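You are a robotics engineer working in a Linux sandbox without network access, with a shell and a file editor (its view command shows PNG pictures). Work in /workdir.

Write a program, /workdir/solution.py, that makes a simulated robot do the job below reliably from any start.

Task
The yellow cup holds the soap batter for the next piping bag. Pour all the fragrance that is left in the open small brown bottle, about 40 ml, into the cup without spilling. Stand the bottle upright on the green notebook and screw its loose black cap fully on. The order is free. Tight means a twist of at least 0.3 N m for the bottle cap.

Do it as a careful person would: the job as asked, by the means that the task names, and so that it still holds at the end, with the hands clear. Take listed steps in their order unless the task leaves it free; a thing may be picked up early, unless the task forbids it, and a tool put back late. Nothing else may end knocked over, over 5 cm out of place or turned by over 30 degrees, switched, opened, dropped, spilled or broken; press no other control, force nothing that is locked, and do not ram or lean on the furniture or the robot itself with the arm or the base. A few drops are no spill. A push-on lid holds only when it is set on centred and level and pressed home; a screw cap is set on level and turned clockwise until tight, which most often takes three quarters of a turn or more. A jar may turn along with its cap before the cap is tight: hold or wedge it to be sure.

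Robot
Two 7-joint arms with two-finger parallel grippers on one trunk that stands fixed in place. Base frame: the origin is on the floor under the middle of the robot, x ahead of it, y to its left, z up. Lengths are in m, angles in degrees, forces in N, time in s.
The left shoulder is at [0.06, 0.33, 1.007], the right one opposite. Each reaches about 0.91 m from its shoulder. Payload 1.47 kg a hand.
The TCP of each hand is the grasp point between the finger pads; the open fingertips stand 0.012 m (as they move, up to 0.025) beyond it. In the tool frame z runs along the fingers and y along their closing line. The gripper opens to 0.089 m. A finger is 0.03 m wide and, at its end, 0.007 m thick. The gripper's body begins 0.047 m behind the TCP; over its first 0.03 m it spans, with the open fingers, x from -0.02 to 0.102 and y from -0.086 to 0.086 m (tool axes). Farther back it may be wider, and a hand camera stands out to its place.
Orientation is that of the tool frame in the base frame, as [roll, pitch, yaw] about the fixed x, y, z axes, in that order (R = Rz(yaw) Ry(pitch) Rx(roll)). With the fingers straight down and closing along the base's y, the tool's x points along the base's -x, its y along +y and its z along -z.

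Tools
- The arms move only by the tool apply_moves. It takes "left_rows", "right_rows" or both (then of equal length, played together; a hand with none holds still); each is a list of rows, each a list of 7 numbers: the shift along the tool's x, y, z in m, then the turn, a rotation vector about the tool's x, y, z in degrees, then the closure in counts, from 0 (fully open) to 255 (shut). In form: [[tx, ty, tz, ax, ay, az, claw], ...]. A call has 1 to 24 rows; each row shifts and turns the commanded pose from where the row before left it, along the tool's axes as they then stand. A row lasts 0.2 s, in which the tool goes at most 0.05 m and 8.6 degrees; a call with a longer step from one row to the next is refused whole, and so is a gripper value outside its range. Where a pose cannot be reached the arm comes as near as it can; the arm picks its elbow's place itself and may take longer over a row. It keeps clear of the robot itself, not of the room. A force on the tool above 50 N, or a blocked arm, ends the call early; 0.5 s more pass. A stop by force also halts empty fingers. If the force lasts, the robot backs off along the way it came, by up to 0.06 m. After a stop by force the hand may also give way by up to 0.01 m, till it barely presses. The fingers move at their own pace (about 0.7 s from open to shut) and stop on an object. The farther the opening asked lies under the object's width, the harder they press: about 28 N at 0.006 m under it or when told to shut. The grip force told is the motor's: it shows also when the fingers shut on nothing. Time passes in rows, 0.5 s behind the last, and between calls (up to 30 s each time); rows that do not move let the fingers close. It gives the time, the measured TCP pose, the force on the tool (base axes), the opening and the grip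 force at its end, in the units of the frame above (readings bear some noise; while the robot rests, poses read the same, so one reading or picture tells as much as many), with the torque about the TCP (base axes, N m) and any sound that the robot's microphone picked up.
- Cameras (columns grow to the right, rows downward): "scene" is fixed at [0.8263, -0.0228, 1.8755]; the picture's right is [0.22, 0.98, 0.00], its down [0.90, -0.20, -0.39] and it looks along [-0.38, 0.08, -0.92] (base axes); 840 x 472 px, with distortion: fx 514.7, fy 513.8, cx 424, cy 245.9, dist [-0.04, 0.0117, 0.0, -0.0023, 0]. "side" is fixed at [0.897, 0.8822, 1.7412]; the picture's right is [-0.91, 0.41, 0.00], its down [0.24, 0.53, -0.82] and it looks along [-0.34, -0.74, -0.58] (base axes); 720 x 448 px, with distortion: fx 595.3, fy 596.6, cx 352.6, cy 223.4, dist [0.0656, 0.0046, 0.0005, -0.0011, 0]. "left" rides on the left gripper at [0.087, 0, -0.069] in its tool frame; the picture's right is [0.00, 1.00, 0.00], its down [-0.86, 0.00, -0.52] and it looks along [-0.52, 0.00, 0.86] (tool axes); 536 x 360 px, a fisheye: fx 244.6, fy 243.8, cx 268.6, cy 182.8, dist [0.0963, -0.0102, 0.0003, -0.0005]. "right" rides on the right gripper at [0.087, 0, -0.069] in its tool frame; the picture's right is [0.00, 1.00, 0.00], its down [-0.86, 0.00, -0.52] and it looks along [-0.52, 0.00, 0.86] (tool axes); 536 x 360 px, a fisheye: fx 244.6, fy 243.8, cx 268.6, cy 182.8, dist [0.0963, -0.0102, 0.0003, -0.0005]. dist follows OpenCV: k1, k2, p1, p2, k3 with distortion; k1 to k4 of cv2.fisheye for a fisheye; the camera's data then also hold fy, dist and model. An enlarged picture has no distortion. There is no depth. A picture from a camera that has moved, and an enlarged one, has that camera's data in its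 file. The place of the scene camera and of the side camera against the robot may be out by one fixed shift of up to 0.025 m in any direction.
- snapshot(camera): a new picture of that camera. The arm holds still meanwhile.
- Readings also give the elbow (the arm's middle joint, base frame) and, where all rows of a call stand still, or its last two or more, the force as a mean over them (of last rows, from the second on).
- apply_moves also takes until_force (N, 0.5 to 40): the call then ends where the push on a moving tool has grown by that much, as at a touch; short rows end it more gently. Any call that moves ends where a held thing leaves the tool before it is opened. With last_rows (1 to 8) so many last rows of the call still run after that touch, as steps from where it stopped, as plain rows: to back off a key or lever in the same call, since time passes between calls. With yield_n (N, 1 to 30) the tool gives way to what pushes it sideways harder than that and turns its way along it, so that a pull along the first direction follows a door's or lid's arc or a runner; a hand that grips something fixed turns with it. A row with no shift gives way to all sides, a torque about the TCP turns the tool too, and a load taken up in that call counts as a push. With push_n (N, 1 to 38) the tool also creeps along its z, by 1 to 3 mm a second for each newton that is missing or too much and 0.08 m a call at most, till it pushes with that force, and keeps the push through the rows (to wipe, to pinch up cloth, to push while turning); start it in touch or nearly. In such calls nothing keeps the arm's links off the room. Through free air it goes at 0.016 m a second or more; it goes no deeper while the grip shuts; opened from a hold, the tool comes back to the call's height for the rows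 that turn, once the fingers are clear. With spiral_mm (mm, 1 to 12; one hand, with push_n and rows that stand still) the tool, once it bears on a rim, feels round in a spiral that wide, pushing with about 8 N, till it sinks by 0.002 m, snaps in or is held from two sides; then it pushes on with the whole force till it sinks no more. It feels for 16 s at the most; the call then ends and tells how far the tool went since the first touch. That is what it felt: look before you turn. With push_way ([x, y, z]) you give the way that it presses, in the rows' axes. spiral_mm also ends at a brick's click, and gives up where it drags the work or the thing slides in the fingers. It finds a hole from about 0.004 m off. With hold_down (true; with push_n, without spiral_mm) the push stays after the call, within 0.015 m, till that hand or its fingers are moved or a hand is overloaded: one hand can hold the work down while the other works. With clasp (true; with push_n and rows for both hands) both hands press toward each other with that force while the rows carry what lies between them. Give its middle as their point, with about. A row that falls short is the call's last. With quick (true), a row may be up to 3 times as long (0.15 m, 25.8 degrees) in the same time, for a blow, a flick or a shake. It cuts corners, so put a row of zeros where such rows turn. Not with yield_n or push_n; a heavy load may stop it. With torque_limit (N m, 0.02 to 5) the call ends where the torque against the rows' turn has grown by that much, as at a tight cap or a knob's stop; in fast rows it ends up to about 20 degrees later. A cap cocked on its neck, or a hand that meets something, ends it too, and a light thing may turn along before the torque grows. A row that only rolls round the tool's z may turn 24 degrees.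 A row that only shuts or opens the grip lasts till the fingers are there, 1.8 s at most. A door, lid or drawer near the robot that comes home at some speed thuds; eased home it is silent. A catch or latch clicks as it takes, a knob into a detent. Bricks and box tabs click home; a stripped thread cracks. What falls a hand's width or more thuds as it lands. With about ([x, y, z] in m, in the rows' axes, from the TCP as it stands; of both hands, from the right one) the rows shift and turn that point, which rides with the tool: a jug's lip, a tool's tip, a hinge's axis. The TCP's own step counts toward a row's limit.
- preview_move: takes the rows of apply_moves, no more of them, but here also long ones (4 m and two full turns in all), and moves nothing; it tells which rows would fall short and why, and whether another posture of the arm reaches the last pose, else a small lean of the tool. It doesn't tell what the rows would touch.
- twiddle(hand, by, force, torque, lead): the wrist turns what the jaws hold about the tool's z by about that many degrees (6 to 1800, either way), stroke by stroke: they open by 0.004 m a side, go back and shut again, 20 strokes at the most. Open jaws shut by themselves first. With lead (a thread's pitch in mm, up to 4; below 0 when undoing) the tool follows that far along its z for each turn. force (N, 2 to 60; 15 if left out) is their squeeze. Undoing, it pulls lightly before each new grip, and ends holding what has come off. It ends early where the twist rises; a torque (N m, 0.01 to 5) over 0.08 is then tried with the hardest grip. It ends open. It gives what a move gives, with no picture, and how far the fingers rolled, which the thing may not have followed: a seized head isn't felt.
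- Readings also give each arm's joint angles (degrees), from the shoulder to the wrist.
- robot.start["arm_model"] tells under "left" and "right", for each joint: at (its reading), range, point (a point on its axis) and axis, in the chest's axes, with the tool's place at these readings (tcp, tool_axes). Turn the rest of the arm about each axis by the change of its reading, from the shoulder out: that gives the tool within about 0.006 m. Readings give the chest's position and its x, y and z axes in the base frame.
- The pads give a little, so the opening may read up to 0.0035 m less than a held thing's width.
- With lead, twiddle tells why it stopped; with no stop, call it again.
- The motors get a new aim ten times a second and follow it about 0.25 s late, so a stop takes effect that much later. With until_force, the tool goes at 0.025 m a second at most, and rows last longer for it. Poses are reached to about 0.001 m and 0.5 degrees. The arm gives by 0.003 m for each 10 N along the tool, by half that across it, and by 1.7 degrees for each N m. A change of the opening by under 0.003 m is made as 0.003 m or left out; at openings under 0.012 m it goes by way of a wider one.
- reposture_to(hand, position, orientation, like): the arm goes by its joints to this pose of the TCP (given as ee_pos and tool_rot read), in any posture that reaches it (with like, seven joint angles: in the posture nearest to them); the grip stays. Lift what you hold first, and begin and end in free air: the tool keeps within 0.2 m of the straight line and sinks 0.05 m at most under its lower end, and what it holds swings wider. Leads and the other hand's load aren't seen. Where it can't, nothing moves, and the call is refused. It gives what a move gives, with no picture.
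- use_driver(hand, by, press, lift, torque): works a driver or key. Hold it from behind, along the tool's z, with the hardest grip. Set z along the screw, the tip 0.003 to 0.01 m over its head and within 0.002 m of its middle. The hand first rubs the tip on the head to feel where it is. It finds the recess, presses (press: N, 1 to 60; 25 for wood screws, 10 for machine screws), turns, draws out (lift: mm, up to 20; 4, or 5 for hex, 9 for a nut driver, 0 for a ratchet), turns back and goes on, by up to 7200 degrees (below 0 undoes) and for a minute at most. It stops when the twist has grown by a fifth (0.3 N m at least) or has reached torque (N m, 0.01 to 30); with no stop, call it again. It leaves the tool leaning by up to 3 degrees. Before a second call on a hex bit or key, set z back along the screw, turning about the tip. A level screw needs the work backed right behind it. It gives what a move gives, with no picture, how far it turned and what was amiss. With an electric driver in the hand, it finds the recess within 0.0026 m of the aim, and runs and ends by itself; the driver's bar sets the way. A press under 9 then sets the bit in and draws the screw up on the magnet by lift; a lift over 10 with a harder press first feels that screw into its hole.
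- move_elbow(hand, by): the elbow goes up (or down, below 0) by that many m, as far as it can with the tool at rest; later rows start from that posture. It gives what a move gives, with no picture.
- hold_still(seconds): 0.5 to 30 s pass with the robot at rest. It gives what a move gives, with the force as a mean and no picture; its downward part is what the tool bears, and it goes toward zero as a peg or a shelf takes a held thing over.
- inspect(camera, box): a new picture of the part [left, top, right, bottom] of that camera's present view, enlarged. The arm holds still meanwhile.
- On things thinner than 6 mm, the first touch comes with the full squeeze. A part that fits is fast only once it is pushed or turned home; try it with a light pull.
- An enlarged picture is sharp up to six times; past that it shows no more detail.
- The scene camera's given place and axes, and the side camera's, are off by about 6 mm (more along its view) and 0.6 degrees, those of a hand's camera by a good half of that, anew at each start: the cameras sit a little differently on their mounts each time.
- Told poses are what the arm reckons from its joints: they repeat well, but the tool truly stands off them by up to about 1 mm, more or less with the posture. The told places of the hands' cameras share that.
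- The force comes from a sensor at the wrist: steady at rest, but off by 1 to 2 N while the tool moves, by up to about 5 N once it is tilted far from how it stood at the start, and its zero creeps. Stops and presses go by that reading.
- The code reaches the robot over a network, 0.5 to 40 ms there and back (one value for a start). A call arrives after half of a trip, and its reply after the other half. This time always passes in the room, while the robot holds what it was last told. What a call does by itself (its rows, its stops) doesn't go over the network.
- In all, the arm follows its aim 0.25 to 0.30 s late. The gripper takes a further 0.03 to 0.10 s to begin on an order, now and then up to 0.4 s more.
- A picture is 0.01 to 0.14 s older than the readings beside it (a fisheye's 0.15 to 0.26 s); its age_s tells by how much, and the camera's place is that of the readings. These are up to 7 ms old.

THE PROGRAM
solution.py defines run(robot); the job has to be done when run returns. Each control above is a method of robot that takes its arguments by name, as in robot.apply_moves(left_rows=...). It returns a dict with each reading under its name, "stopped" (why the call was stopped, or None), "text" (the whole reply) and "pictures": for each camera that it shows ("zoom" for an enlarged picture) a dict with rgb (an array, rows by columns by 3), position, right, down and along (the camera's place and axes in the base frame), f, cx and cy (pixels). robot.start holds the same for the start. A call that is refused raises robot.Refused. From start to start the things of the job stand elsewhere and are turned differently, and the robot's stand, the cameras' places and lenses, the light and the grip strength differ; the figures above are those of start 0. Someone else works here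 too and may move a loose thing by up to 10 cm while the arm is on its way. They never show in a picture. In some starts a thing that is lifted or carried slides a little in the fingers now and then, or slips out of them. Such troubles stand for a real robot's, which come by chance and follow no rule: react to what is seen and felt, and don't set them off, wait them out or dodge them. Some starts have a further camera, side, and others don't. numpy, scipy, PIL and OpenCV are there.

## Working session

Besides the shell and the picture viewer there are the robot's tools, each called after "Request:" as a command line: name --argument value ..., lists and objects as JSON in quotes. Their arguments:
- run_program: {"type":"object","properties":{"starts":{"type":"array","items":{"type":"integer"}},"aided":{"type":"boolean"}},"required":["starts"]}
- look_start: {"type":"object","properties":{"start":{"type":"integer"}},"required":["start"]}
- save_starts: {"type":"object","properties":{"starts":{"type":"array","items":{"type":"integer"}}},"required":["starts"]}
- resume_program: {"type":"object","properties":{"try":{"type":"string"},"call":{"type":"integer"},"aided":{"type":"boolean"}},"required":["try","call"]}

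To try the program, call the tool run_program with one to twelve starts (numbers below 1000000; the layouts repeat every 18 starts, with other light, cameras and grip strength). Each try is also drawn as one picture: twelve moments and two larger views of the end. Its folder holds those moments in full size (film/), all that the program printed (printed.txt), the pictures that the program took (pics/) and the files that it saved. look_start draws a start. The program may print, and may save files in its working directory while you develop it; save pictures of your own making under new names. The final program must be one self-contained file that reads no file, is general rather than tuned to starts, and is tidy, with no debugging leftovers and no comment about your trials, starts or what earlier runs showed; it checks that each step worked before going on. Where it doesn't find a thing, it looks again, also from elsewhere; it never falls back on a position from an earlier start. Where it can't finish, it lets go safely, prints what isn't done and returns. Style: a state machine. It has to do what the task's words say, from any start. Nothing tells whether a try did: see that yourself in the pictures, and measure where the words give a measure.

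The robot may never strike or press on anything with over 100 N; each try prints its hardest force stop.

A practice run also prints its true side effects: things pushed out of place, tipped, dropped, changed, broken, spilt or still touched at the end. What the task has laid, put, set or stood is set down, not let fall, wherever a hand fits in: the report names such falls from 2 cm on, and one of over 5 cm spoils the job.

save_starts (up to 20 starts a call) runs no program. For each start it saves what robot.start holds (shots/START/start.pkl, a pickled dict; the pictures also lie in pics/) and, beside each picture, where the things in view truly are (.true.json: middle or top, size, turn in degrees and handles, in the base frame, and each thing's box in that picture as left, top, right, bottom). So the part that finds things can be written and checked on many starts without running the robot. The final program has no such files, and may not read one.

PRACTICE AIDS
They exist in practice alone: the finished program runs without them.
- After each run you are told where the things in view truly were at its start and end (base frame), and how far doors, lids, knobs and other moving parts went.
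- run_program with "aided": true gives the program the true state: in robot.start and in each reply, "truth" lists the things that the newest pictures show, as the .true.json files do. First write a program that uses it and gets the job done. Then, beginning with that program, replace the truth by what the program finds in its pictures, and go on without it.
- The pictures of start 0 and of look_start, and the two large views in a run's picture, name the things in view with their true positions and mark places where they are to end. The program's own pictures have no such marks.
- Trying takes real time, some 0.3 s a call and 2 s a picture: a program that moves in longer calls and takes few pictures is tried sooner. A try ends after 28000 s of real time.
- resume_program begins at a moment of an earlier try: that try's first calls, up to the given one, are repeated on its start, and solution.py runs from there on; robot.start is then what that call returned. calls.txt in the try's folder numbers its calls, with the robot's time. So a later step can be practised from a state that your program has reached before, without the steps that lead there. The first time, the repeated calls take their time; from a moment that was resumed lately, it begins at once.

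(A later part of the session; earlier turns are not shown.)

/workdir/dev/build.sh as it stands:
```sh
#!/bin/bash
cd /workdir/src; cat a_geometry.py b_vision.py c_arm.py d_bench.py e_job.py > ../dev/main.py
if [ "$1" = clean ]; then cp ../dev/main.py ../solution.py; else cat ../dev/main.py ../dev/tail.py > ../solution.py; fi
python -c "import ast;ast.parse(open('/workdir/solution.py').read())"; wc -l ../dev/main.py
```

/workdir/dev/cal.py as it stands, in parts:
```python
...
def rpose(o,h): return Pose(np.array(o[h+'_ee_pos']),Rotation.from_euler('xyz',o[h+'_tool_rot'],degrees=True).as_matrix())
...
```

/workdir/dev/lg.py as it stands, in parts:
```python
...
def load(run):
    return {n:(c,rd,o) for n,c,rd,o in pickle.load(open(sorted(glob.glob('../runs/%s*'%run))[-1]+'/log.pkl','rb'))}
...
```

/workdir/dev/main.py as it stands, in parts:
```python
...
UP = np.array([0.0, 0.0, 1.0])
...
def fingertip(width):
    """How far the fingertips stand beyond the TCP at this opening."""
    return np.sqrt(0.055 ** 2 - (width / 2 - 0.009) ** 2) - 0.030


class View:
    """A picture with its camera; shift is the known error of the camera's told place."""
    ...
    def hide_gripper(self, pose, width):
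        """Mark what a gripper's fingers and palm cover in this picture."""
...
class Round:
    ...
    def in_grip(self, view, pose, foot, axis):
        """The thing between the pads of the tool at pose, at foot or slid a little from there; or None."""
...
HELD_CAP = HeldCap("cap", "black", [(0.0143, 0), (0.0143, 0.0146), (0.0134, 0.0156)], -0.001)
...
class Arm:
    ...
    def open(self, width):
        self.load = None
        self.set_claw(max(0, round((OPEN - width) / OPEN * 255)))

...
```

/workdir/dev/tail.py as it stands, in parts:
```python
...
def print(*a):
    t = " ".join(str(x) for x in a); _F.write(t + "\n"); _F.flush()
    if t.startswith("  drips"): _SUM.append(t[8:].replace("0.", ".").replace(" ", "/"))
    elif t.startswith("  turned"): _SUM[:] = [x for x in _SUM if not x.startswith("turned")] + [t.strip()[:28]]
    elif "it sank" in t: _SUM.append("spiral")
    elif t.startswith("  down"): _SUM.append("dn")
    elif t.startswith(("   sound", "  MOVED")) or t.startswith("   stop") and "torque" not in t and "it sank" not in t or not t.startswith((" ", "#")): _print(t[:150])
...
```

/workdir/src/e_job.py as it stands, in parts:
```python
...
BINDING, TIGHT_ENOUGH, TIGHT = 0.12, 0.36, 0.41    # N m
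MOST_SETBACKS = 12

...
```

Request:
run_program --starts '[112,113,114,115,116,117,118,119,120,121,122,123]'

```text
start 112: the program ran to its end; ended at 300 s after 248 calls; force stops 0; side effects: none; picture: runs/030_start112/film.png
truly, at the start (base frame, m): fragrance bottle middle [0.624, 0.016, 0.956], turned 159.0 degrees; plastic cup middle [0.575, 0.141, 0.959], turned 20.0 degrees; notebook middle [0.499, -0.324, 0.906], turned 8.0 degrees; bottle cap middle [0.45, 0.0, 0.908], turned -90.0 degrees
truly, at the end (base frame, m): fragrance bottle middle [0.502, -0.329, 0.969], turned 117.0 degrees; plastic cup middle [0.575, 0.141, 0.959], turned 20.0 degrees; notebook middle [0.499, -0.324, 0.906], turned 8.0 degrees; bottle cap middle [0.502, -0.329, 1.02], turned -85.0 degrees; teaspoon middle [0.53, -0.52, 0.907], turned -15.0 degrees; silicone spatula middle [0.488, -0.63, 0.904], turned -6.0 degrees
truly, parts that move: yellow clip bar turns from 0 (shut) to 60 (open) degrees: 52 at the start, 52 to 52 on the way, 52 at the end; tare key slides from 0 (shut) to 2 (open) mm: -0 at the start, -0 to -0 on the way, -0 at the end; yellow clip hook turns from 0 (shut) to 20 (open) degrees: -0 at the start, -0 to -0 on the way, -0 at the end; top right unit drawer slides from 0 (shut) to 475 (open) mm: 0 at the start, 0 to 0 on the way, 0 at the end
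The cap is tight at 0.43 N m, after 358 degrees.
The job is done.

start 113: the program ran to its end; ended at 270 s after 212 calls; force stops 0; side effects: none; picture: runs/030_start113/film.png
truly, at the start (base frame, m): fragrance bottle middle [0.655, 0.026, 0.956], turned -178.0 degrees; plastic cup middle [0.666, 0.197, 0.959], turned -30.0 degrees; notebook middle [0.531, -0.137, 0.906], turned 99.0 degrees; bottle cap middle [0.55, 0.0, 0.908], turned -90.0 degrees
truly, at the end (base frame, m): fragrance bottle middle [0.534, -0.139, 0.969], turned 154.0 degrees; plastic cup middle [0.666, 0.197, 0.959], turned -30.0 degrees; notebook middle [0.531, -0.137, 0.906], turned 99.0 degrees; silicone spatula middle [0.588, -0.63, 0.904], turned -6.0 degrees; teaspoon middle [0.63, -0.52, 0.907], turned -15.0 degrees; bottle cap middle [0.534, -0.139, 1.02], turned -79.0 degrees
truly, parts that move: tare key slides from 0 (shut) to 2 (open) mm: -0 at the start, -0 to -0 on the way, -0 at the end; yellow clip bar turns from 0 (shut) to 60 (open) degrees: 52 at the start, 52 to 52 on the way, 52 at the end; yellow clip hook turns from 0 (shut) to 20 (open) degrees: -0 at the start, -0 to -0 on the way, -0 at the end
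The cap is tight at 0.42 N m, after 352 degrees.
The job is done.

start 114: the program ran to its end; ended at 305 s after 234 calls; force stops 0; side effects: none; picture: runs/030_start114/film.png
truly, at the start (base frame, m): fragrance bottle middle [0.64, 0.126, 0.956], turned -167.0 degrees; plastic cup middle [0.591, 0.396, 0.959], turned -97.0 degrees; notebook middle [0.516, -0.147, 0.906], turned -3.0 degrees; bottle cap middle [0.5, 0.05, 0.908], turned -90.0 degrees
truly, at the end (base frame, m): fragrance bottle middle [0.518, -0.155, 0.969], turned 166.0 degrees; plastic cup middle [0.591, 0.396, 0.959], turned -97.0 degrees; notebook middle [0.516, -0.147, 0.906], turned -3.0 degrees; silicone spatula middle [0.537, -0.58, 0.904], turned -6.0 degrees; teaspoon middle [0.58, -0.47, 0.907], turned -15.0 degrees; bottle cap middle [0.518, -0.155, 1.02], turned -83.0 degrees
truly, parts that move: yellow clip bar turns from 0 (shut) to 60 (open) degrees: 52 at the start, 52 to 52 on the way, 52 at the end; tare key slides from 0 (shut) to 2 (open) mm: -0 at the start, -0 to -0 on the way, -0 at the end; yellow clip hook turns from 0 (shut) to 20 (open) degrees: -0 at the start, -0 to -0 on the way, -0 at the end
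The cap is tight at 0.41 N m, after 352 degrees.
The job is done.

start 115: the program ran to its end; ended at 288 s after 231 calls; force stops 0; side effects: none; picture: runs/030_start115/film.png
truly, at the start (base frame, m): fragrance bottle middle [0.63, 0.067, 0.956], turned -62.0 degrees; plastic cup middle [0.598, 0.305, 0.959], turned 89.0 degrees; notebook middle [0.566, -0.316, 0.906], turned -40.0 degrees; bottle cap middle [0.5, 0.0, 0.908], turned -90.0 degrees
truly, at the end (base frame, m): fragrance bottle middle [0.571, -0.321, 0.969], turned -98.0 degrees; plastic cup middle [0.598, 0.305, 0.959], turned 89.0 degrees; notebook middle [0.566, -0.316, 0.906], turned -40.0 degrees; bottle cap middle [0.571, -0.321, 1.02], turned -79.0 degrees; teaspoon middle [0.58, -0.52, 0.907], turned -15.0 degrees; silicone spatula middle [0.538, -0.63, 0.904], turned -6.0 degrees
truly, parts that move: yellow clip bar turns from 0 (shut) to 60 (open) degrees: 52 at the start, 52 to 52 on the way, 52 at the end; yellow clip hook turns from 0 (shut) to 20 (open) degrees: -0 at the start, -0 to -0 on the way, -0 at the end; tare key slides from 0 (shut) to 2 (open) mm: -0 at the start, -0 to -0 on the way, -0 at the end; top right unit drawer slides from 0 (shut) to 475 (open) mm: 0 at the start, 0 to 0 on the way, 0 at the end
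The cap is tight at 0.42 N m, after 351 degrees.
The job is done.

start 116: the program ran to its end; ended at 275 s after 220 calls; force stops 0; side effects: none; picture: runs/030_start116/film.png
truly, at the start (base frame, m): fragrance bottle middle [0.68, 0.13, 0.956], turned -68.0 degrees; plastic cup middle [0.652, 0.276, 0.959], turned -126.0 degrees; notebook middle [0.536, -0.241, 0.906], turned -96.0 degrees; bottle cap middle [0.55, 0.05, 0.908], turned -90.0 degrees
truly, at the end (base frame, m): fragrance bottle middle [0.529, -0.251, 0.969], turned -113.0 degrees; plastic cup middle [0.652, 0.276, 0.959], turned -126.0 degrees; notebook middle [0.536, -0.241, 0.906], turned -96.0 degrees; bottle cap middle [0.529, -0.251, 1.02], turned -80.0 degrees; silicone spatula middle [0.587, -0.58, 0.904], turned -6.0 degrees; teaspoon middle [0.63, -0.47, 0.907], turned -15.0 degrees
truly, parts that move: yellow clip bar turns from 0 (shut) to 60 (open) degrees: 52 at the start, 52 to 52 on the way, 52 at the end; yellow clip hook turns from 0 (shut) to 20 (open) degrees: -0 at the start, -0 to -0 on the way, -0 at the end; tare key slides from 0 (shut) to 2 (open) mm: -0 at the start, -0 to -0 on the way, -0 at the end
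The cap is tight at 0.42 N m, after 353 degrees.
The job is done.

start 117: the program ran to its end; ended at 326 s after 265 calls; force stops 0; side effects: none; picture: runs/030_start117/film.png
truly, at the start (base frame, m): fragrance bottle middle [0.598, 0.061, 0.956], turned 163.0 degrees; plastic cup middle [0.622, 0.265, 0.959], turned 86.0 degrees; notebook middle [0.563, -0.308, 0.906], turned -89.0 degrees; bottle cap middle [0.5, 0.0, 0.908], turned -90.0 degrees
truly, at the end (base frame, m): fragrance bottle middle [0.561, -0.318, 0.969], turned 120.0 degrees; plastic cup middle [0.622, 0.265, 0.959], turned 86.0 degrees; notebook middle [0.563, -0.308, 0.906], turned -89.0 degrees; bottle cap middle [0.561, -0.318, 1.02], turned -145.0 degrees; teaspoon middle [0.58, -0.52, 0.907], turned -15.0 degrees; silicone spatula middle [0.537, -0.63, 0.904], turned -6.0 degrees
truly, parts that move: yellow clip bar turns from 0 (shut) to 60 (open) degrees: 52 at the start, 52 to 52 on the way, 52 at the end; yellow clip hook turns from 0 (shut) to 20 (open) degrees: -0 at the start, -0 to -0 on the way, -0 at the end; tare key slides from 0 (shut) to 2 (open) mm: -0 at the start, -0 to -0 on the way, -0 at the end; top right unit drawer slides from 0 (shut) to 475 (open) mm: 0 at the start, 0 to 0 on the way, 0 at the end
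The cap is tight at 0.43 N m, after 417 degrees.
The job is done.

start 118: the program ran to its end; ended at 280 s after 230 calls; force stops 0; side effects: none; picture: runs/030_start118/film.png
truly, at the start (base frame, m): fragrance bottle middle [0.599, 0.031, 0.956], turned 77.0 degrees; plastic cup middle [0.534, 0.309, 0.959], turned -14.0 degrees; notebook middle [0.455, -0.2, 0.906], turned -3.0 degrees; bottle cap middle [0.45, 0.05, 0.908], turned -90.0 degrees
truly, at the end (base frame, m): fragrance bottle middle [0.456, -0.202, 0.969], turned 47.0 degrees; plastic cup middle [0.534, 0.309, 0.959], turned -14.0 degrees; notebook middle [0.455, -0.2, 0.906], turned -3.0 degrees; silicone spatula middle [0.487, -0.58, 0.904], turned -6.0 degrees; teaspoon middle [0.53, -0.47, 0.907], turned -15.0 degrees; bottle cap middle [0.456, -0.202, 1.02], turned -81.0 degrees; batter jug middle [0.711, -0.621, 0.973], turned 30.0 degrees
truly, parts that move: tare key slides from 0 (shut) to 2 (open) mm: -0 at the start, -0 to -0 on the way, -0 at the end; yellow clip bar turns from 0 (shut) to 60 (open) degrees: 52 at the start, 52 to 52 on the way, 52 at the end; yellow clip hook turns from 0 (shut) to 20 (open) degrees: -0 at the start, -0 to -0 on the way, -0 at the end
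The cap is tight at 0.43 N m, after 355 degrees.
The job is done.

start 119: the program ran to its end; ended at 277 s after 223 calls; force stops 0; side effects: none; picture: runs/030_start119/film.png
truly, at the start (base frame, m): fragrance bottle middle [0.719, 0.013, 0.956], turned -34.0 degrees; plastic cup middle [0.686, 0.192, 0.959], turned 180.0 degrees; notebook middle [0.553, -0.316, 0.906], turned 132.0 degrees; bottle cap middle [0.55, 0.0, 0.908], turned -90.0 degrees
truly, at the end (base frame, m): fragrance bottle middle [0.553, -0.321, 0.969], turned -71.0 degrees; plastic cup middle [0.686, 0.192, 0.959], turned 180.0 degrees; notebook middle [0.553, -0.316, 0.906], turned 132.0 degrees; bottle cap middle [0.553, -0.321, 1.02], turned -79.0 degrees; silicone spatula middle [0.588, -0.63, 0.904], turned -6.0 degrees; teaspoon middle [0.63, -0.52, 0.907], turned -15.0 degrees
truly, parts that move: tare key slides from 0 (shut) to 2 (open) mm: -0 at the start, -0 to -0 on the way, -0 at the end; yellow clip bar turns from 0 (shut) to 60 (open) degrees: 52 at the start, 52 to 52 on the way, 52 at the end; yellow clip hook turns from 0 (shut) to 20 (open) degrees: -0 at the start, -0 to -0 on the way, -0 at the end; top right unit drawer slides from 0 (shut) to 475 (open) mm: 0 at the start, 0 to 0 on the way, 0 at the end
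The cap is tight at 0.42 N m, after 352 degrees.
The job is done.

start 120: the program ran to its end; ended at 295 s after 239 calls; force stops 0; side effects: none; picture: runs/030_start120/film.png
truly, at the start (base frame, m): fragrance bottle middle [0.6, 0.047, 0.956], turned 107.0 degrees; plastic cup middle [0.626, 0.26, 0.959], turned 24.0 degrees; notebook middle [0.574, -0.234, 0.906], turned 149.0 degrees; bottle cap middle [0.5, 0.0, 0.908], turned -90.0 degrees
truly, at the end (base frame, m): fragrance bottle middle [0.578, -0.236, 0.969], turned 67.0 degrees; plastic cup middle [0.626, 0.26, 0.959], turned 24.0 degrees; notebook middle [0.574, -0.234, 0.906], turned 149.0 degrees; teaspoon middle [0.58, -0.52, 0.907], turned -15.0 degrees; silicone spatula middle [0.537, -0.63, 0.904], turned -6.0 degrees; bottle cap middle [0.578, -0.236, 1.02], turned -79.0 degrees
truly, parts that move: yellow clip bar turns from 0 (shut) to 60 (open) degrees: 52 at the start, 52 to 52 on the way, 52 at the end; yellow clip hook turns from 0 (shut) to 20 (open) degrees: -0 at the start, -0 to -0 on the way, -0 at the end; tare key slides from 0 (shut) to 2 (open) mm: -0 at the start, -0 to -0 on the way, -0 at the end
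The cap is tight at 0.42 N m, after 352 degrees.
The job is done.

start 121: the program ran to its end; ended at 281 s after 226 calls; force stops 0; side effects: none; picture: runs/030_start121/film.png
truly, at the start (base frame, m): fragrance bottle middle [0.778, 0.065, 0.956], turned -125.0 degrees; plastic cup middle [0.68, 0.207, 0.959], turned -161.0 degrees; notebook middle [0.629, -0.259, 0.906], turned 151.0 degrees
truly, at the end (base frame, m): fragrance bottle middle [0.625, -0.259, 0.969], turned -162.0 degrees; plastic cup middle [0.68, 0.207, 0.959], turned -161.0 degrees; notebook middle [0.629, -0.259, 0.906], turned 151.0 degrees; bottle cap middle [0.625, -0.259, 1.02], turned -80.0 degrees; silicone spatula middle [0.587, -0.58, 0.904], turned -6.0 degrees; teaspoon middle [0.63, -0.47, 0.907], turned -15.0 degrees
truly, parts that move: yellow clip bar turns from 0 (shut) to 60 (open) degrees: 52 at the start, 52 to 52 on the way, 52 at the end; tare key slides from 0 (shut) to 2 (open) mm: -0 at the start, -0 to -0 on the way, -0 at the end; yellow clip hook turns from 0 (shut) to 20 (open) degrees: -0 at the start, -0 to -0 on the way, -0 at the end; top right unit drawer slides from 0 (shut) to 475 (open) mm: 0 at the start, 0 to 0 on the way, 0 at the end
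The cap is tight at 0.42 N m, after 352 degrees.
The job is done.

start 122: the program ran to its end; ended at 278 s after 218 calls; force stops 0; side effects: none; picture: runs/030_start122/film.png
truly, at the start (base frame, m): fragrance bottle middle [0.666, -0.036, 0.956], turned 61.0 degrees; plastic cup middle [0.666, 0.157, 0.959], turned -36.0 degrees; notebook middle [0.57, -0.298, 0.906], turned 105.0 degrees
truly, at the end (base frame, m): fragrance bottle middle [0.572, -0.298, 0.969], turned 31.0 degrees; plastic cup middle [0.666, 0.157, 0.959], turned -36.0 degrees; notebook middle [0.57, -0.298, 0.906], turned 105.0 degrees; bottle cap middle [0.572, -0.298, 1.02], turned -80.0 degrees; silicone spatula middle [0.587, -0.63, 0.904], turned -6.0 degrees; teaspoon middle [0.63, -0.52, 0.907], turned -15.0 degrees
truly, parts that move: tare key slides from 0 (shut) to 2 (open) mm: -0 at the start, -0 to -0 on the way, -0 at the end; yellow clip bar turns from 0 (shut) to 60 (open) degrees: 52 at the start, 52 to 52 on the way, 52 at the end; yellow clip hook turns from 0 (shut) to 20 (open) degrees: -0 at the start, -0 to -0 on the way, -0 at the end
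The cap is tight at 0.43 N m, after 353 degrees.
The job is done.

start 123: the program ran to its end; ended at 662 s after 486 calls; force stops 0; side effects: none; picture: runs/030_start123/film.png
truly, at the start (base frame, m): fragrance bottle middle [0.692, 0.066, 0.956], turned 153.0 degrees; plastic cup middle [0.675, 0.233, 0.959], turned -115.0 degrees; notebook middle [0.562, -0.248, 0.906], turned -45.0 degrees
truly, at the end (base frame, m): fragrance bottle middle [0.561, -0.254, 0.969], turned 123.0 degrees; plastic cup middle [0.675, 0.233, 0.959], turned -115.0 degrees; notebook middle [0.562, -0.248, 0.906], turned -45.0 degrees; silicone spatula middle [0.587, -0.58, 0.904], turned -6.0 degrees; teaspoon middle [0.63, -0.47, 0.907], turned -15.0 degrees
truly, parts that move: tare key slides from 0 (shut) to 2 (open) mm: -0 at the start, -0 to -0 on the way, -0 at the end; yellow clip bar turns from 0 (shut) to 60 (open) degrees: 52 at the start, 52 to 52 on the way, 52 at the end; yellow clip hook turns from 0 (shut) to 20 (open) degrees: -0 at the start, -0 to -0 on the way, -0 at the end
screw_cap: the right fingers shut to 0.000 m, not on the cap
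hold_bottle: the bottle is not where it was seen
hold_bottle: the bottle is not where it was seen
hold_bottle: the bottle is not where it was seen
hold_bottle: the bottle is not where it was seen
hold_bottle: the bottle is not where it was seen
screw_cap: the right fingers shut to 0.021 m, not on the cap
hold_bottle: the bottle is not where it was seen
hold_bottle: the bottle is not where it was seen
hold_bottle: the bottle is not where it was seen
hold_bottle: the bottle is not where it was seen
hold_bottle: the bottle is not where it was seen
Not done: screwing the cap tight.
```

View /workdir/runs/030_start123/film.png

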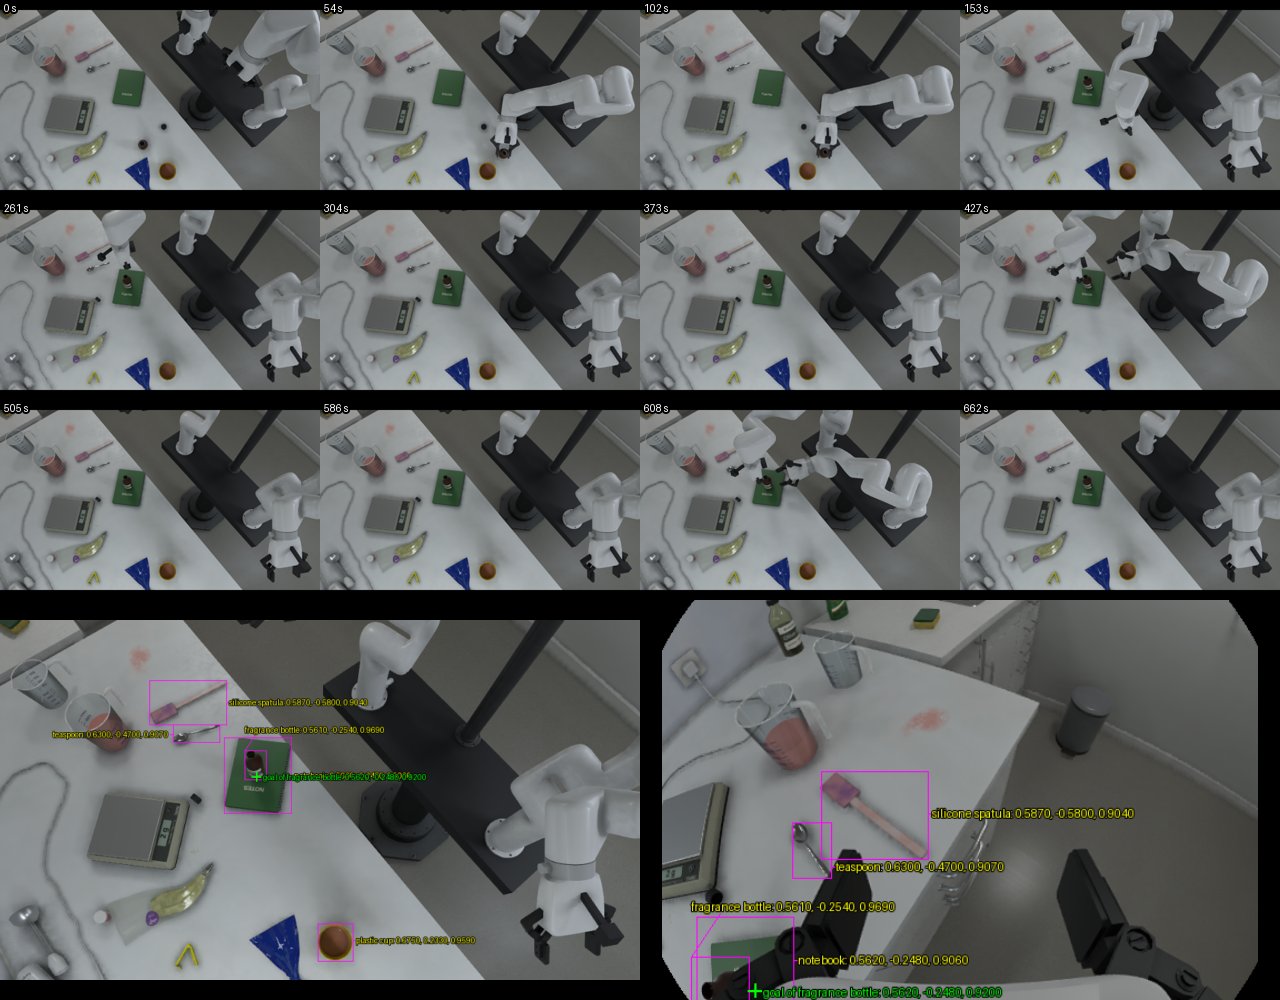

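```bash
cd /workdir; cp solution.py dev/fallback_030.py; ls runs/030_start123 runs/030_start123/pics | head -100 | tr '\n' ' '; sed -n 120,215p runs/030_start123/calls.txt | cut -c1-150
```

```text
runs/030_start123: calls.txt film film.png pics printed.txt solution.py  runs/030_start123/pics: 000_left.json 000_left.png 000_right.json 000_right.png 000_scene.json 000_scene.png 000_side.json 000_side.png 007_scene.json 007_scene.png 008_side.json 008_side.png 014_left.json 014_left.png 015_scene.json 015_scene.png 018_left.json 018_left.png 019_scene.json 019_scene.png 023_left.json 023_left.png 024_scene.json 024_scene.png 027_left.json 027_left.png 034_left.json 034_left.png 040_left.json 040_left.png 048_left.json 048_left.png 049_scene.json 049_scene.png 052_left.json 052_left.png 053_scene.json 053_scene.png 055_left.json 055_left.png 058_left.json 058_left.png 062_left.json 062_left.png 065_left.json 065_left.png 069_left.json 069_left.png 073_left.json 073_left.png 076_left.json 076_left.png 080_left.json 080_left.png 083_left.json 083_left.png 086_left.json 086_left.png 091_left.json 091_left.png 095_left.json 095_left.png 096_scene.json 096_scene.png 099_left.json 099_left.png 100_scene.json 100_scene.png 103_left.json 103_left.png 104_scene.json 104_scene.png 107_left.json 107_left.png 108_scene.json 108_scene.png 111_left.json 111_left.png 112_scene.json 112_scene.png 115_left.json 115_left.png 121_left.json 121_left.png 128_left.json 128_left.png 129_scene.json 129_scene.png 139_scene.json 139_scene.png 145_right.json 120 143.9 s apply_moves
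121 144.7 s apply_moves
122 144.7 s snapshot
123 146.5 s apply_moves
124 149.5 s reposture_to
125 151.7 s apply_moves
126 152.7 s hold_still
127 152.7 s snapshot
128 152.8 s snapshot
129 154.4 s apply_moves
130 155.4 s hold_still
131 155.4 s snapshot
132 155.5 s snapshot
133 156.7 s apply_moves
134 158.1 s apply_moves
135 159.1 s hold_still
136 159.9 s apply_moves
137 161.6 s apply_moves
138 162.3 s apply_moves
139 163.3 s hold_still
140 163.4 s snapshot
141 164.6 s apply_moves
142 170.1 s apply_moves
143 172.6 s apply_moves
144 173.4 s apply_moves
145 176.1 s reposture_to
146 180.1 s apply_moves
147 181.1 s hold_still
148 181.2 s snapshot
149 181.2 s snapshot
150 182.3 s apply_moves
151 183.8 s apply_moves
152 184.8 s hold_still
153 184.8 s snapshot
154 184.9 s snapshot
155 186.3 s apply_moves
156 187.4 s hold_still
157 187.4 s snapshot
158 188.2 s apply_moves
159 189.2 s hold_still
160 190.0 s apply_moves
161 191.7 s apply_moves
162 192.7 s apply_moves
163 193.8 s apply_moves
164 194.9 s hold_still
165 194.9 s snapshot
166 196.7 s apply_moves
167 197.4 s apply_moves
168 198.5 s hold_still
169 199.2 s apply_moves
170 200.6 s apply_moves
171 209.3 s apply_moves
172 210.3 s apply_moves
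173 211.9 s apply_moves
174 213.0 s apply_moves
175 214.2 s apply_moves
176 216.6 s apply_moves
177 217.3 s apply_moves
178 218.8 s apply_moves
179 220.0 s apply_moves
180 220.7 s apply_moves
181 225.5 s apply_moves
182 227.4 s reposture_to
183 228.4 s apply_moves
184 229.2 s apply_moves
185 230.8 s apply_moves
186 232.8 s reposture_to
187 233.9 s apply_moves
188 234.0 s snapshot
189 237.0 s reposture_to
190 238.2 s apply_moves
191 238.9 s apply_moves
192 242.1 s apply_moves
193 242.9 s apply_moves
194 244.8 s reposture_to
195 248.0 s apply_moves
196 249.0 s hold_still
197 249.1 s snapshot
198 250.2 s apply_moves
199 251.2 s apply_moves
200 251.9 s apply_moves
201 255.9 s apply_moves
202 258.0 s reposture_to
203 258.8 s apply_moves
204 259.5 s apply_moves
205 261.1 s apply_moves
206 263.2 s reposture_to
207 264.4 s apply_moves
208 264.4 s snapshot
209 267.4 s reposture_to
210 268.5 s apply_moves
211 269.3 s apply_moves
212 272.6 s apply_moves
213 273.4 s apply_moves
214 275.4 s reposture_to
215 278.5 s apply_moves
```

```bash
cd /workdir/runs/030_start123; ls pics/*.png | sed -n 44,70p | tr '\n' ' '; python -c "
import cv2,glob,numpy as np
fs=sorted(glob.glob('pics/*.png'))
fs=[f for f in fs if 138<int(f[5:8])<215]
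print(fs)
ims=[]
for f in fs[:12]:
    im=cv2.imread(f); im=cv2.resize(im,(536,360)); cv2.putText(im,f[5:],(5,20),0,.6,(0,255,255),1); ims.append(im)
while len(ims)%3: ims.append(ims[0]*0)
cv2.imwrite('/workdir/m0.png',np.vstack([np.hstack(ims[i:i+3]) for i in range(0,len(ims),3)]))
"; ls film
```

```text
pics/129_scene.png pics/139_scene.png pics/145_right.png pics/146_scene.png pics/149_right.png pics/150_scene.png pics/158_right.png pics/168_left.png pics/169_scene.png pics/173_left.png pics/174_scene.png pics/177_left.png pics/186_left.png pics/212_scene.png pics/222_left.png pics/234_scene.png pics/244_left.png pics/245_scene.png pics/249_left.png pics/250_scene.png pics/253_left.png pics/265_scene.png pics/274_left.png pics/276_scene.png pics/280_left.png pics/292_scene.png pics/301_left.png ['pics/139_scene.png', 'pics/145_right.png', 'pics/146_scene.png', 'pics/149_right.png', 'pics/150_scene.png', 'pics/158_right.png', 'pics/168_left.png', 'pics/169_scene.png', 'pics/173_left.png', 'pics/174_scene.png', 'pics/177_left.png', 'pics/186_left.png', 'pics/212_scene.png']
00_0s.png
01_54s.png
02_102s.png
03_153s.png
04_261s.png
05_304s.png
06_373s.png
07_427s.png
08_505s.png
09_586s.png
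10_608s.png
11_662s.png
```

View /workdir/m0.png

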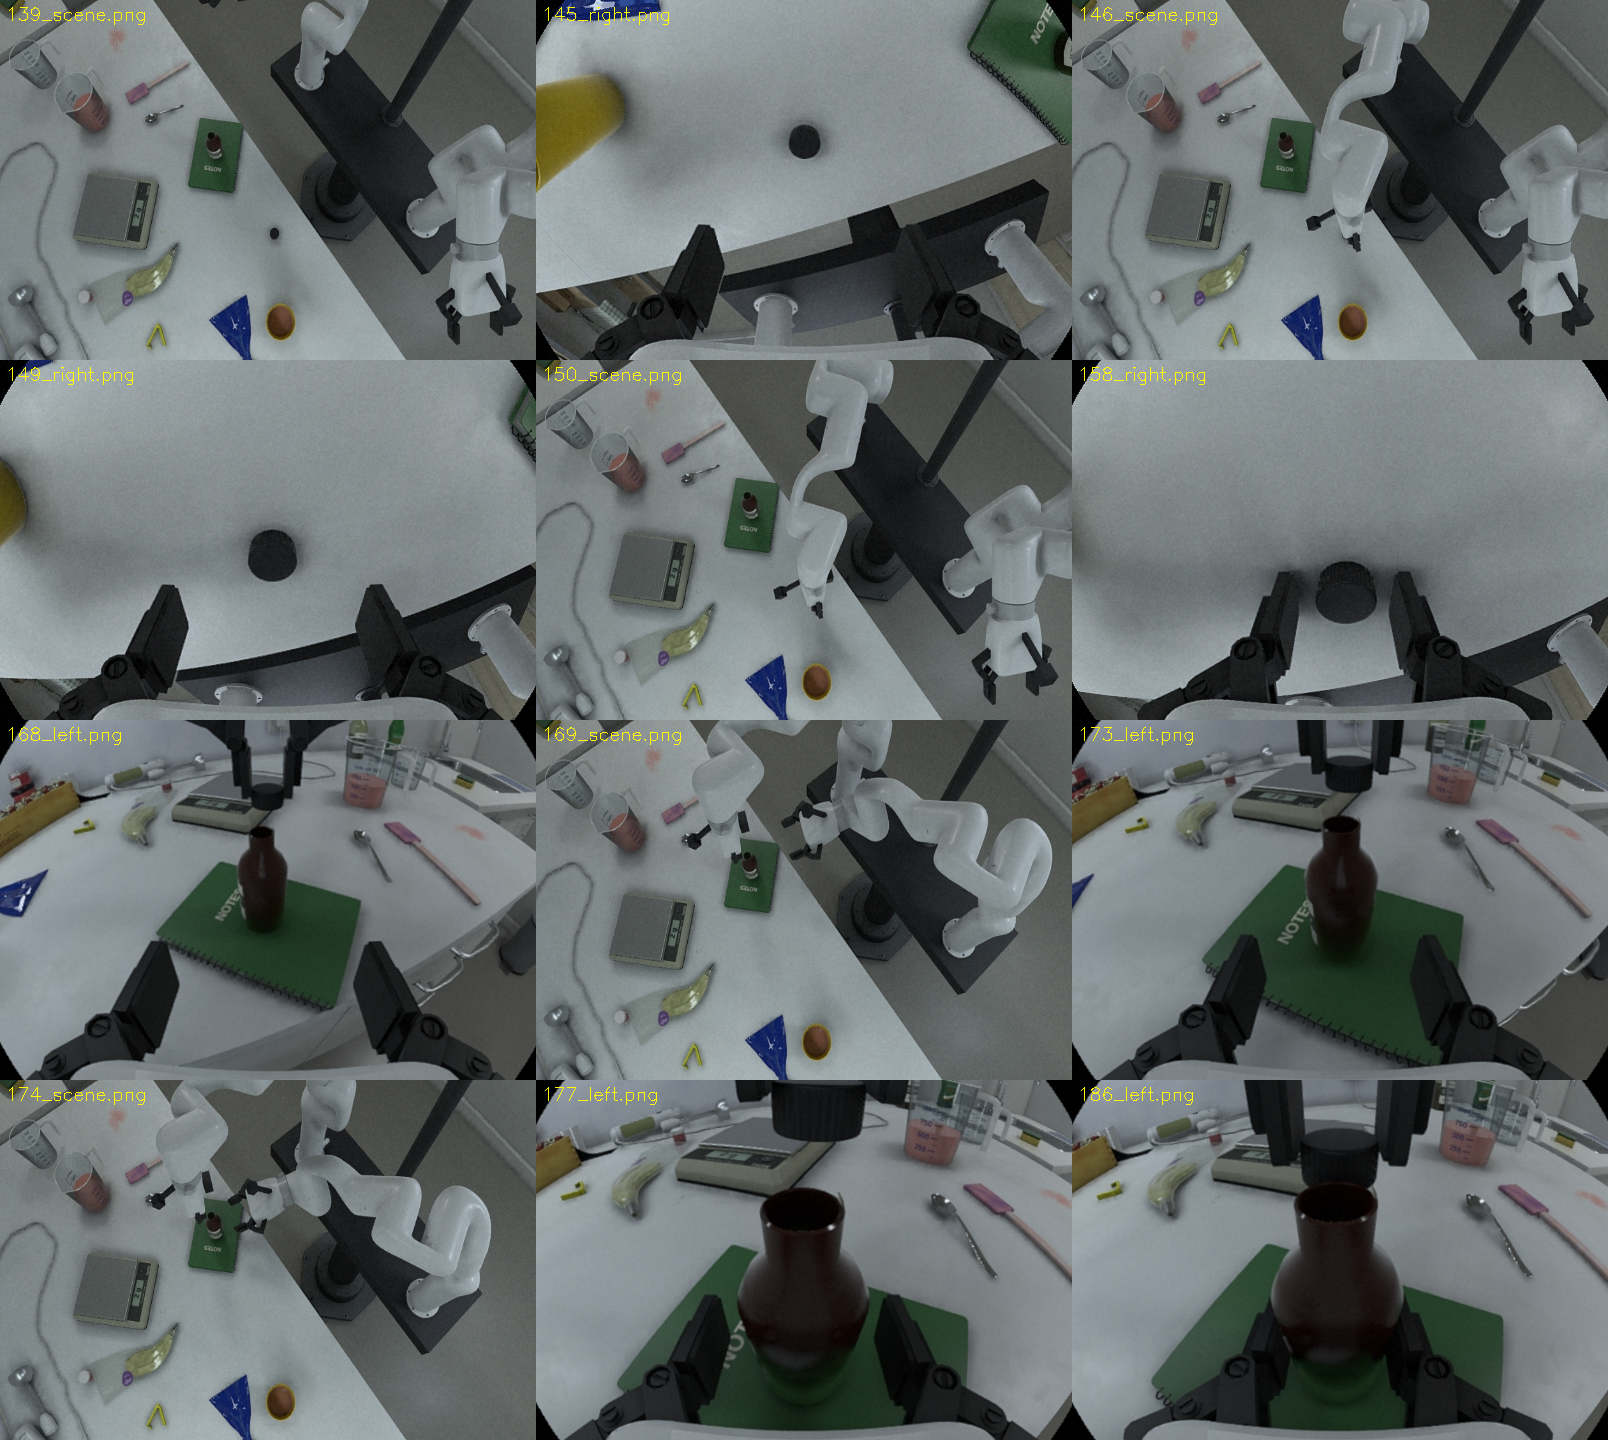

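```bash
cd /workdir; sed -i 's/MOST_SETBACKS = 12/MOST_SETBACKS = 2/' src/e_job.py; dev/build.sh; sed -i 's/MOST_SETBACKS = 2/MOST_SETBACKS = 12/' src/e_job.py
```

```text
1449 ../dev/main.py
```

Request:
run_program --starts '[123,117]' --aided true

```text
start 123: the program ran to its end; ended at 297 s after 236 calls; force stops 0; side effects: none; picture: runs/031_start123/film.png
truly, at the start (base frame, m): fragrance bottle middle [0.692, 0.066, 0.956], turned 153.0 degrees; plastic cup middle [0.675, 0.233, 0.959], turned -115.0 degrees; notebook middle [0.562, -0.248, 0.906], turned -45.0 degrees
truly, at the end (base frame, m): fragrance bottle middle [0.562, -0.252, 0.969], turned 130.0 degrees; plastic cup middle [0.675, 0.233, 0.959], turned -115.0 degrees; notebook middle [0.562, -0.248, 0.906], turned -45.0 degrees; bottle cap middle [0.562, -0.252, 1.02], turned -88.0 degrees; silicone spatula middle [0.587, -0.58, 0.904], turned -6.0 degrees; teaspoon middle [0.63, -0.47, 0.907], turned -15.0 degrees
truly, parts that move: tare key slides from 0 (shut) to 2 (open) mm: -0 at the start, -0 to -0 on the way, -0 at the end; yellow clip bar turns from 0 (shut) to 60 (open) degrees: 52 at the start, 52 to 52 on the way, 52 at the end; yellow clip hook turns from 0 (shut) to 20 (open) degrees: -0 at the start, -0 to -0 on the way, -0 at the end
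The cap is tight at 0.42 N m, after 352 degrees.
The job is done.
cpu 13 dn dn dn dn

start 117: the program ran to its end; ended at 296 s after 238 calls; force stops 0; side effects: none; picture: runs/031_start117/film.png
truly, at the start (base frame, m): fragrance bottle middle [0.598, 0.061, 0.956], turned 163.0 degrees; plastic cup middle [0.622, 0.265, 0.959], turned 86.0 degrees; notebook middle [0.563, -0.308, 0.906], turned -89.0 degrees; bottle cap middle [0.5, 0.0, 0.908], turned -90.0 degrees
truly, at the end (base frame, m): fragrance bottle middle [0.56, -0.322, 0.969], turned 120.0 degrees; plastic cup middle [0.622, 0.265, 0.959], turned 86.0 degrees; notebook middle [0.563, -0.308, 0.906], turned -89.0 degrees; bottle cap middle [0.56, -0.322, 1.02], turned -83.0 degrees; teaspoon middle [0.58, -0.52, 0.907], turned -15.0 degrees; silicone spatula middle [0.537, -0.63, 0.904], turned -6.0 degrees
truly, parts that move: yellow clip bar turns from 0 (shut) to 60 (open) degrees: 52 at the start, 52 to 52 on the way, 52 at the end; yellow clip hook turns from 0 (shut) to 20 (open) degrees: -0 at the start, -0 to -0 on the way, -0 at the end; tare key slides from 0 (shut) to 2 (open) mm: -0 at the start, -0 to -0 on the way, -0 at the end; top right unit drawer slides from 0 (shut) to 475 (open) mm: 0 at the start, 0 to 0 on the way, 0 at the end
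The cap is tight at 0.45 N m, after 356 degrees.
The job is done.
cpu 15 dn dn dn
```

```bash
cd /workdir; cat > solution.py <<'EOF'
import pickle, numpy as np
def run(robot):
    r = robot.snapshot(camera="left")
    for k in ("right_ee_pos","right_tool_rot","right_gripper_width","right_contact_force","left_ee_pos","left_tool_rot","left_gripper_width"): print(k, robot.start.get(k))
    print(robot.start["text"][-300:] if "text" in robot.start else "")
    for t in r.get("truth", []):
        if "bottle" in t["name"]: print(t["name"], t["centre"], t.get("tilt"))
    pickle.dump((robot.start, r), open("s.pkl","wb"))
EOF
```

```text
(no output)
```

Request:
resume_program --try "030_start123" --call 164 --aided true

```text
start 123: the program ran to its end; ended at 195 s after 1 calls; force stops 0; side effects: fragrance is still touched; fragrance/cap is still touched; picture: runs/032_start123/film.png
truly, at the start (base frame, m): fragrance bottle middle [0.692, 0.066, 0.956], turned 153.0 degrees; plastic cup middle [0.675, 0.233, 0.959], turned -115.0 degrees; notebook middle [0.562, -0.248, 0.906], turned -45.0 degrees
truly, at the end (base frame, m): fragrance bottle middle [0.561, -0.249, 0.969], turned 130.0 degrees; plastic cup middle [0.675, 0.233, 0.959], turned -115.0 degrees; notebook middle [0.562, -0.248, 0.906], turned -45.0 degrees; bottle cap middle [0.593, -0.263, 1.023], turned -89.0 degrees; tare key middle [0.812, -0.299, 0.935], slid to -0.0 (shut 0.0, open 0.002); teaspoon middle [0.63, -0.47, 0.907], turned -15.0 degrees; star nozzle middle [0.819, -0.11, 0.909], turned -163.0 degrees; silicone spatula middle [0.587, -0.58, 0.904], turned -6.0 degrees; digital scale middle [0.911, -0.313, 0.921], turned -135.0 degrees; batter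 jug middle [0.811, -0.621, 0.973], turned 30.0 degrees; clear piping bag middle [0.974, -0.11, 0.908]
truly, parts that move: tare key slides from 0 (shut) to 2 (open) mm: -0 at the start, -0 to -0 on the way, -0 at the end; yellow clip bar turns from 0 (shut) to 60 (open) degrees: 52 at the start, 52 to 52 on the way, 52 at the end; yellow clip hook turns from 0 (shut) to 20 (open) degrees: -0 at the start, -0 to -0 on the way, -0 at the end
right_ee_pos [0.5901, -0.2627, 1.0516]
right_tool_rot [-180.0, 0.0, -21.9]
right_gripper_width 0.0289
right_contact_force [0.3, -0.2, 0.2]
left_ee_pos [0.552, -0.2456, 0.9604]
left_tool_rot [179.8, -75.3, -21.5]
left_gripper_width 0.0468
, -0.24, 0.17]
right_moment: [0.03, 0.04, 0.01]
right_gripper_width: 0.0289
right_grip_force: 28.4
right_joint angles: [21.9, 11.4, -16.7, 89.5, 3.3, 79.6, 26.9]
right_elbow: [0.1651, -0.304, 1.284]
chest position: [0.0001, 0.0, 1.0069]
chest axes: [[1.0, 0.0, 0.0], [0.0, 1.0, 0.0], [0.0, 0.0, 1.0]]
fragrance bottle [0.561, -0.249, 0.969] 0
bottle cap [0.593, -0.263, 1.023] 1
```

Request:
resume_program --try "030_start123" --call 170 --aided true

```text
start 123: the program ran to its end; ended at 201 s after 1 calls; force stops 0; side effects: fragrance is still touched; fragrance/cap is still touched; picture: runs/033_start123/film.png
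truly, at the start (base frame, m): fragrance bottle middle [0.692, 0.066, 0.956], turned 153.0 degrees; plastic cup middle [0.675, 0.233, 0.959], turned -115.0 degrees; notebook middle [0.562, -0.248, 0.906], turned -45.0 degrees
truly, at the end (base frame, m): fragrance bottle middle [0.55, -0.247, 0.973], turned 122.0 degrees; plastic cup middle [0.675, 0.233, 0.959], turned -115.0 degrees; notebook middle [0.562, -0.248, 0.906], turned -45.0 degrees; bottle cap middle [0.563, -0.249, 1.023], turned -89.0 degrees; teaspoon middle [0.63, -0.47, 0.907], turned -15.0 degrees; tare key middle [0.812, -0.299, 0.935], slid to -0.0 (shut 0.0, open 0.002); star nozzle middle [0.819, -0.11, 0.909], turned -163.0 degrees; silicone spatula middle [0.587, -0.58, 0.904], turned -6.0 degrees; digital scale middle [0.911, -0.313, 0.921], turned -135.0 degrees; clear piping bag middle [0.974, -0.11, 0.908]
truly, parts that move: tare key slides from 0 (shut) to 2 (open) mm: -0 at the start, -0 to -0 on the way, -0 at the end
right_ee_pos [0.56, -0.2481, 1.0517]
right_tool_rot [180.0, -0.5, -21.6]
right_gripper_width 0.0289
right_contact_force [1.4, -0.2, 0.3]
left_ee_pos [0.547, -0.2463, 0.9647]
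left_tool_rot [178.8, -75.8, -20.7]
left_gripper_width 0.0455
out the tool's z of: [140.0, -200.0]
chest position: [0.0001, 0.0, 1.0069]
chest axes: [[1.0, 0.0, 0.0], [0.0, 1.0, 0.0], [0.0, 0.0, 1.0]]
stopped in row 4 (right hand): the force on the tool changed by as much as was asked; the commanded pose now lies on the row's line, as far along as the tool got
fragrance bottle [0.55, -0.247, 0.973] 17
bottle cap [0.563, -0.249, 1.023] 1
```

Request:
resume_program --try "030_start123" --call 171 --aided true

```text
start 123: the program ran to its end; ended at 209 s after 1 calls; force stops 0; side effects: fragrance is still touched; fragrance/cap is still touched; picture: runs/034_start123/film.png
truly, at the start (base frame, m): fragrance bottle middle [0.692, 0.066, 0.956], turned 153.0 degrees; plastic cup middle [0.675, 0.233, 0.959], turned -115.0 degrees; notebook middle [0.562, -0.248, 0.906], turned -45.0 degrees
truly, at the end (base frame, m): fragrance bottle middle [0.55, -0.248, 0.973], turned 122.0 degrees; plastic cup middle [0.675, 0.233, 0.959], turned -115.0 degrees; notebook middle [0.562, -0.248, 0.906], turned -45.0 degrees; bottle cap middle [0.576, -0.249, 1.01], turned -89.0 degrees; teaspoon middle [0.63, -0.47, 0.907], turned -15.0 degrees; tare key middle [0.812, -0.299, 0.935], slid to -0.0 (shut 0.0, open 0.002); star nozzle middle [0.819, -0.11, 0.909], turned -163.0 degrees; silicone spatula middle [0.587, -0.58, 0.904], turned -6.0 degrees; digital scale middle [0.911, -0.313, 0.921], turned -135.0 degrees; clear piping bag middle [0.974, -0.11, 0.908]; batter jug middle [0.811, -0.621, 0.973], turned 30.0 degrees
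truly, parts that move: tare key slides from 0 (shut) to 2 (open) mm: -0 at the start, -0 to -0 on the way, -0 at the end
right_ee_pos [0.5729, -0.2488, 1.0384]
right_tool_rot [-179.7, -0.4, -21.8]
right_gripper_width 0.0289
right_contact_force [1.4, 0.2, 1.3]
left_ee_pos [0.5464, -0.2464, 0.9648]
left_tool_rot [178.7, -75.9, -20.6]
left_gripper_width 0.0455
0]
the right tool went since the first touch: [0.0119, -0.0006, -0.0113]
chest position: [0.0001, 0.0, 1.0069]
chest axes: [[1.0, 0.0, 0.0], [0.0, 1.0, 0.0], [0.0, 0.0, 1.0]]
stopped in row 5 (right hand): it sank and bears again, or is held from two sides; the commanded pose is now the measured one
fragrance bottle [0.55, -0.248, 0.973] 17
bottle cap [0.576, -0.249, 1.01] 1
```

```bash
cd /workdir/dev; cat > t1.py <<'EOF'
from lg import *
st,r=pickle.load(open('../runs/032_start123/s.pkl','rb'))
print([t for t in r['truth'] if 'cap' in t['name']])
p=rpose(st,'left'); q=rpose(st,'right')
st0=None
v=View(r['pictures']['left'],0.0); v.hide_gripper(p,st['left_gripper_width']); v.hide_gripper(q,st['right_gripper_width'])
foot=q.place+q.axes@[0,0,fingertip(.029)+.0014]
print(foot, q.axes.T@(np.array([0.593,-0.263,1.015])-q.place)*1000)
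for up in (0,-.004,-.008,-.012,-.016):
    f=HELD_CAP.in_grip(v,q,foot+up*UP,UP)
    print(up, f and ((f.foot-foot)*1000,round(f.match,2),round(f.seen,2)))
EOF
python t1.py; grep -n "def draw" -A12 cal.py; grep -n "def rpose" -A4 cal.py; python - <<'EOF'
import pickle,glob
L=pickle.load(open(glob.glob('/workdir/runs/029_start100')[0]+'/log.pkl','rb'))
seen=set()
for n,c,rd,o in L:
    for t in o.get('truth',[]):
        if 'cap' in t['name'] and t['tilt'] not in seen: seen.add(t['tilt']); print(n,t)
EOF
```

```text
[{'name': 'bottle cap', 'centre': [0.593, -0.263, 1.023], 'size': [0.029, 0.029, 0.016], 'yaw': -89.0, 'tilt': 1, 'foot_top_z': [1.015, 1.031]}]
[ 0.6 -0.3  1. ] [ 2.8 -0.8 36.6]
0 (array([ 6.4, -0.4, -8.5]), 0.7, 0.74)
-0.004 (array([ 7. , -0.7, -8.7]), 0.71, 0.75)
-0.008 (array([ 6.4, -0.4, -8.5]), 0.7, 0.74)
-0.012 (array([ 7. , -0.7, -8.7]), 0.71, 0.75)
-0.016 (array([ 6.4, -0.4, -8.5]), 0.7, 0.74)
5:def draw(v,pts,k=3,box=None,col=(0,0,255),im=None):
6-    if im is None:
7-        im=np.clip(255*(v.rgb[:,:,::-1]/255.)**0.6,0,255).astype(np.uint8); im[v.hidden>0]=im[v.hidden>0]*0.8+[40,0,0]
8-        im=cv2.resize(im,None,fx=k,fy=k,interpolation=cv2.INTER_CUBIC)
9-    for u in v.project(pts): cv2.circle(im,tuple(np.int32((u+0.5)*k)),1,col,-1)
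10-    return im
11-
12-
13-
14-if __name__=='__main__':
15-    L=pickle.load(open('../runs/015_start15/log.pkl','rb')); ims=[]
16-    for i in (2,11,13,15,19):
17-        tag,h,rd,o=L[i]; T={t['name']:np.array([*t['centre'][:2],0.9]) for t in o['truth']}
4:def rpose(o,h): return Pose(np.array(o[h+'_ee_pos']),Rotation.from_euler('xyz',o[h+'_tool_rot'],degrees=True).as_matrix())
5-def draw(v,pts,k=3,box=None,col=(0,0,255),im=None):
6-    if im is None:
7-        im=np.clip(255*(v.rgb[:,:,::-1]/255.)**0.6,0,255).astype(np.uint8); im[v.hidden>0]=im[v.hidden>0]*0.8+[40,0,0]
8-        im=cv2.resize(im,None,fx=k,fy=k,interpolation=cv2.INTER_CUBIC)
10 {'name': 'bottle cap', 'centre': [0.45, 0.05, 0.908], 'size': [0.029, 0.029, 0.016], 'yaw': -90.0, 'tilt': 0, 'foot_top_z': [0.9, 0.916]}
176 {'name': 'bottle cap', 'centre': [0.475, -0.09, 0.914], 'size': [0.029, 0.029, 0.016], 'yaw': 118.0, 'tilt': 148, 'foot_top_z': [0.897, 0.932]}
197 {'name': 'bottle cap', 'centre': [0.476, -0.087, 0.914], 'size': [0.029, 0.029, 0.016], 'yaw': 118.0, 'tilt': 151, 'foot_top_z': [0.897, 0.93]}
218 {'name': 'bottle cap', 'centre': [0.476, -0.087, 0.914], 'size': [0.029, 0.029, 0.016], 'yaw': 117.0, 'tilt': 152, 'foot_top_z': [0.898, 0.93]}
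302 {'name': 'bottle cap', 'centre': [0.477, -0.086, 0.914], 'size': [0.029, 0.029, 0.016], 'yaw': 117.0, 'tilt': 153, 'foot_top_z': [0.898, 0.93]}
```

```bash
cd /workdir; cat > solution.py <<'EOF'
def run(robot):
    r = robot.snapshot(camera="left")
    print(*[robot.start.get(k) for k in ("right_ee_pos","right_contact_force","left_ee_pos","left_contact_force","left_gripper_width")])
    for t in r.get("truth", []):
        if "bottle" in t["name"]: print(t["name"], t["centre"], t.get("tilt"))
EOF
```

```text
(no output)
```

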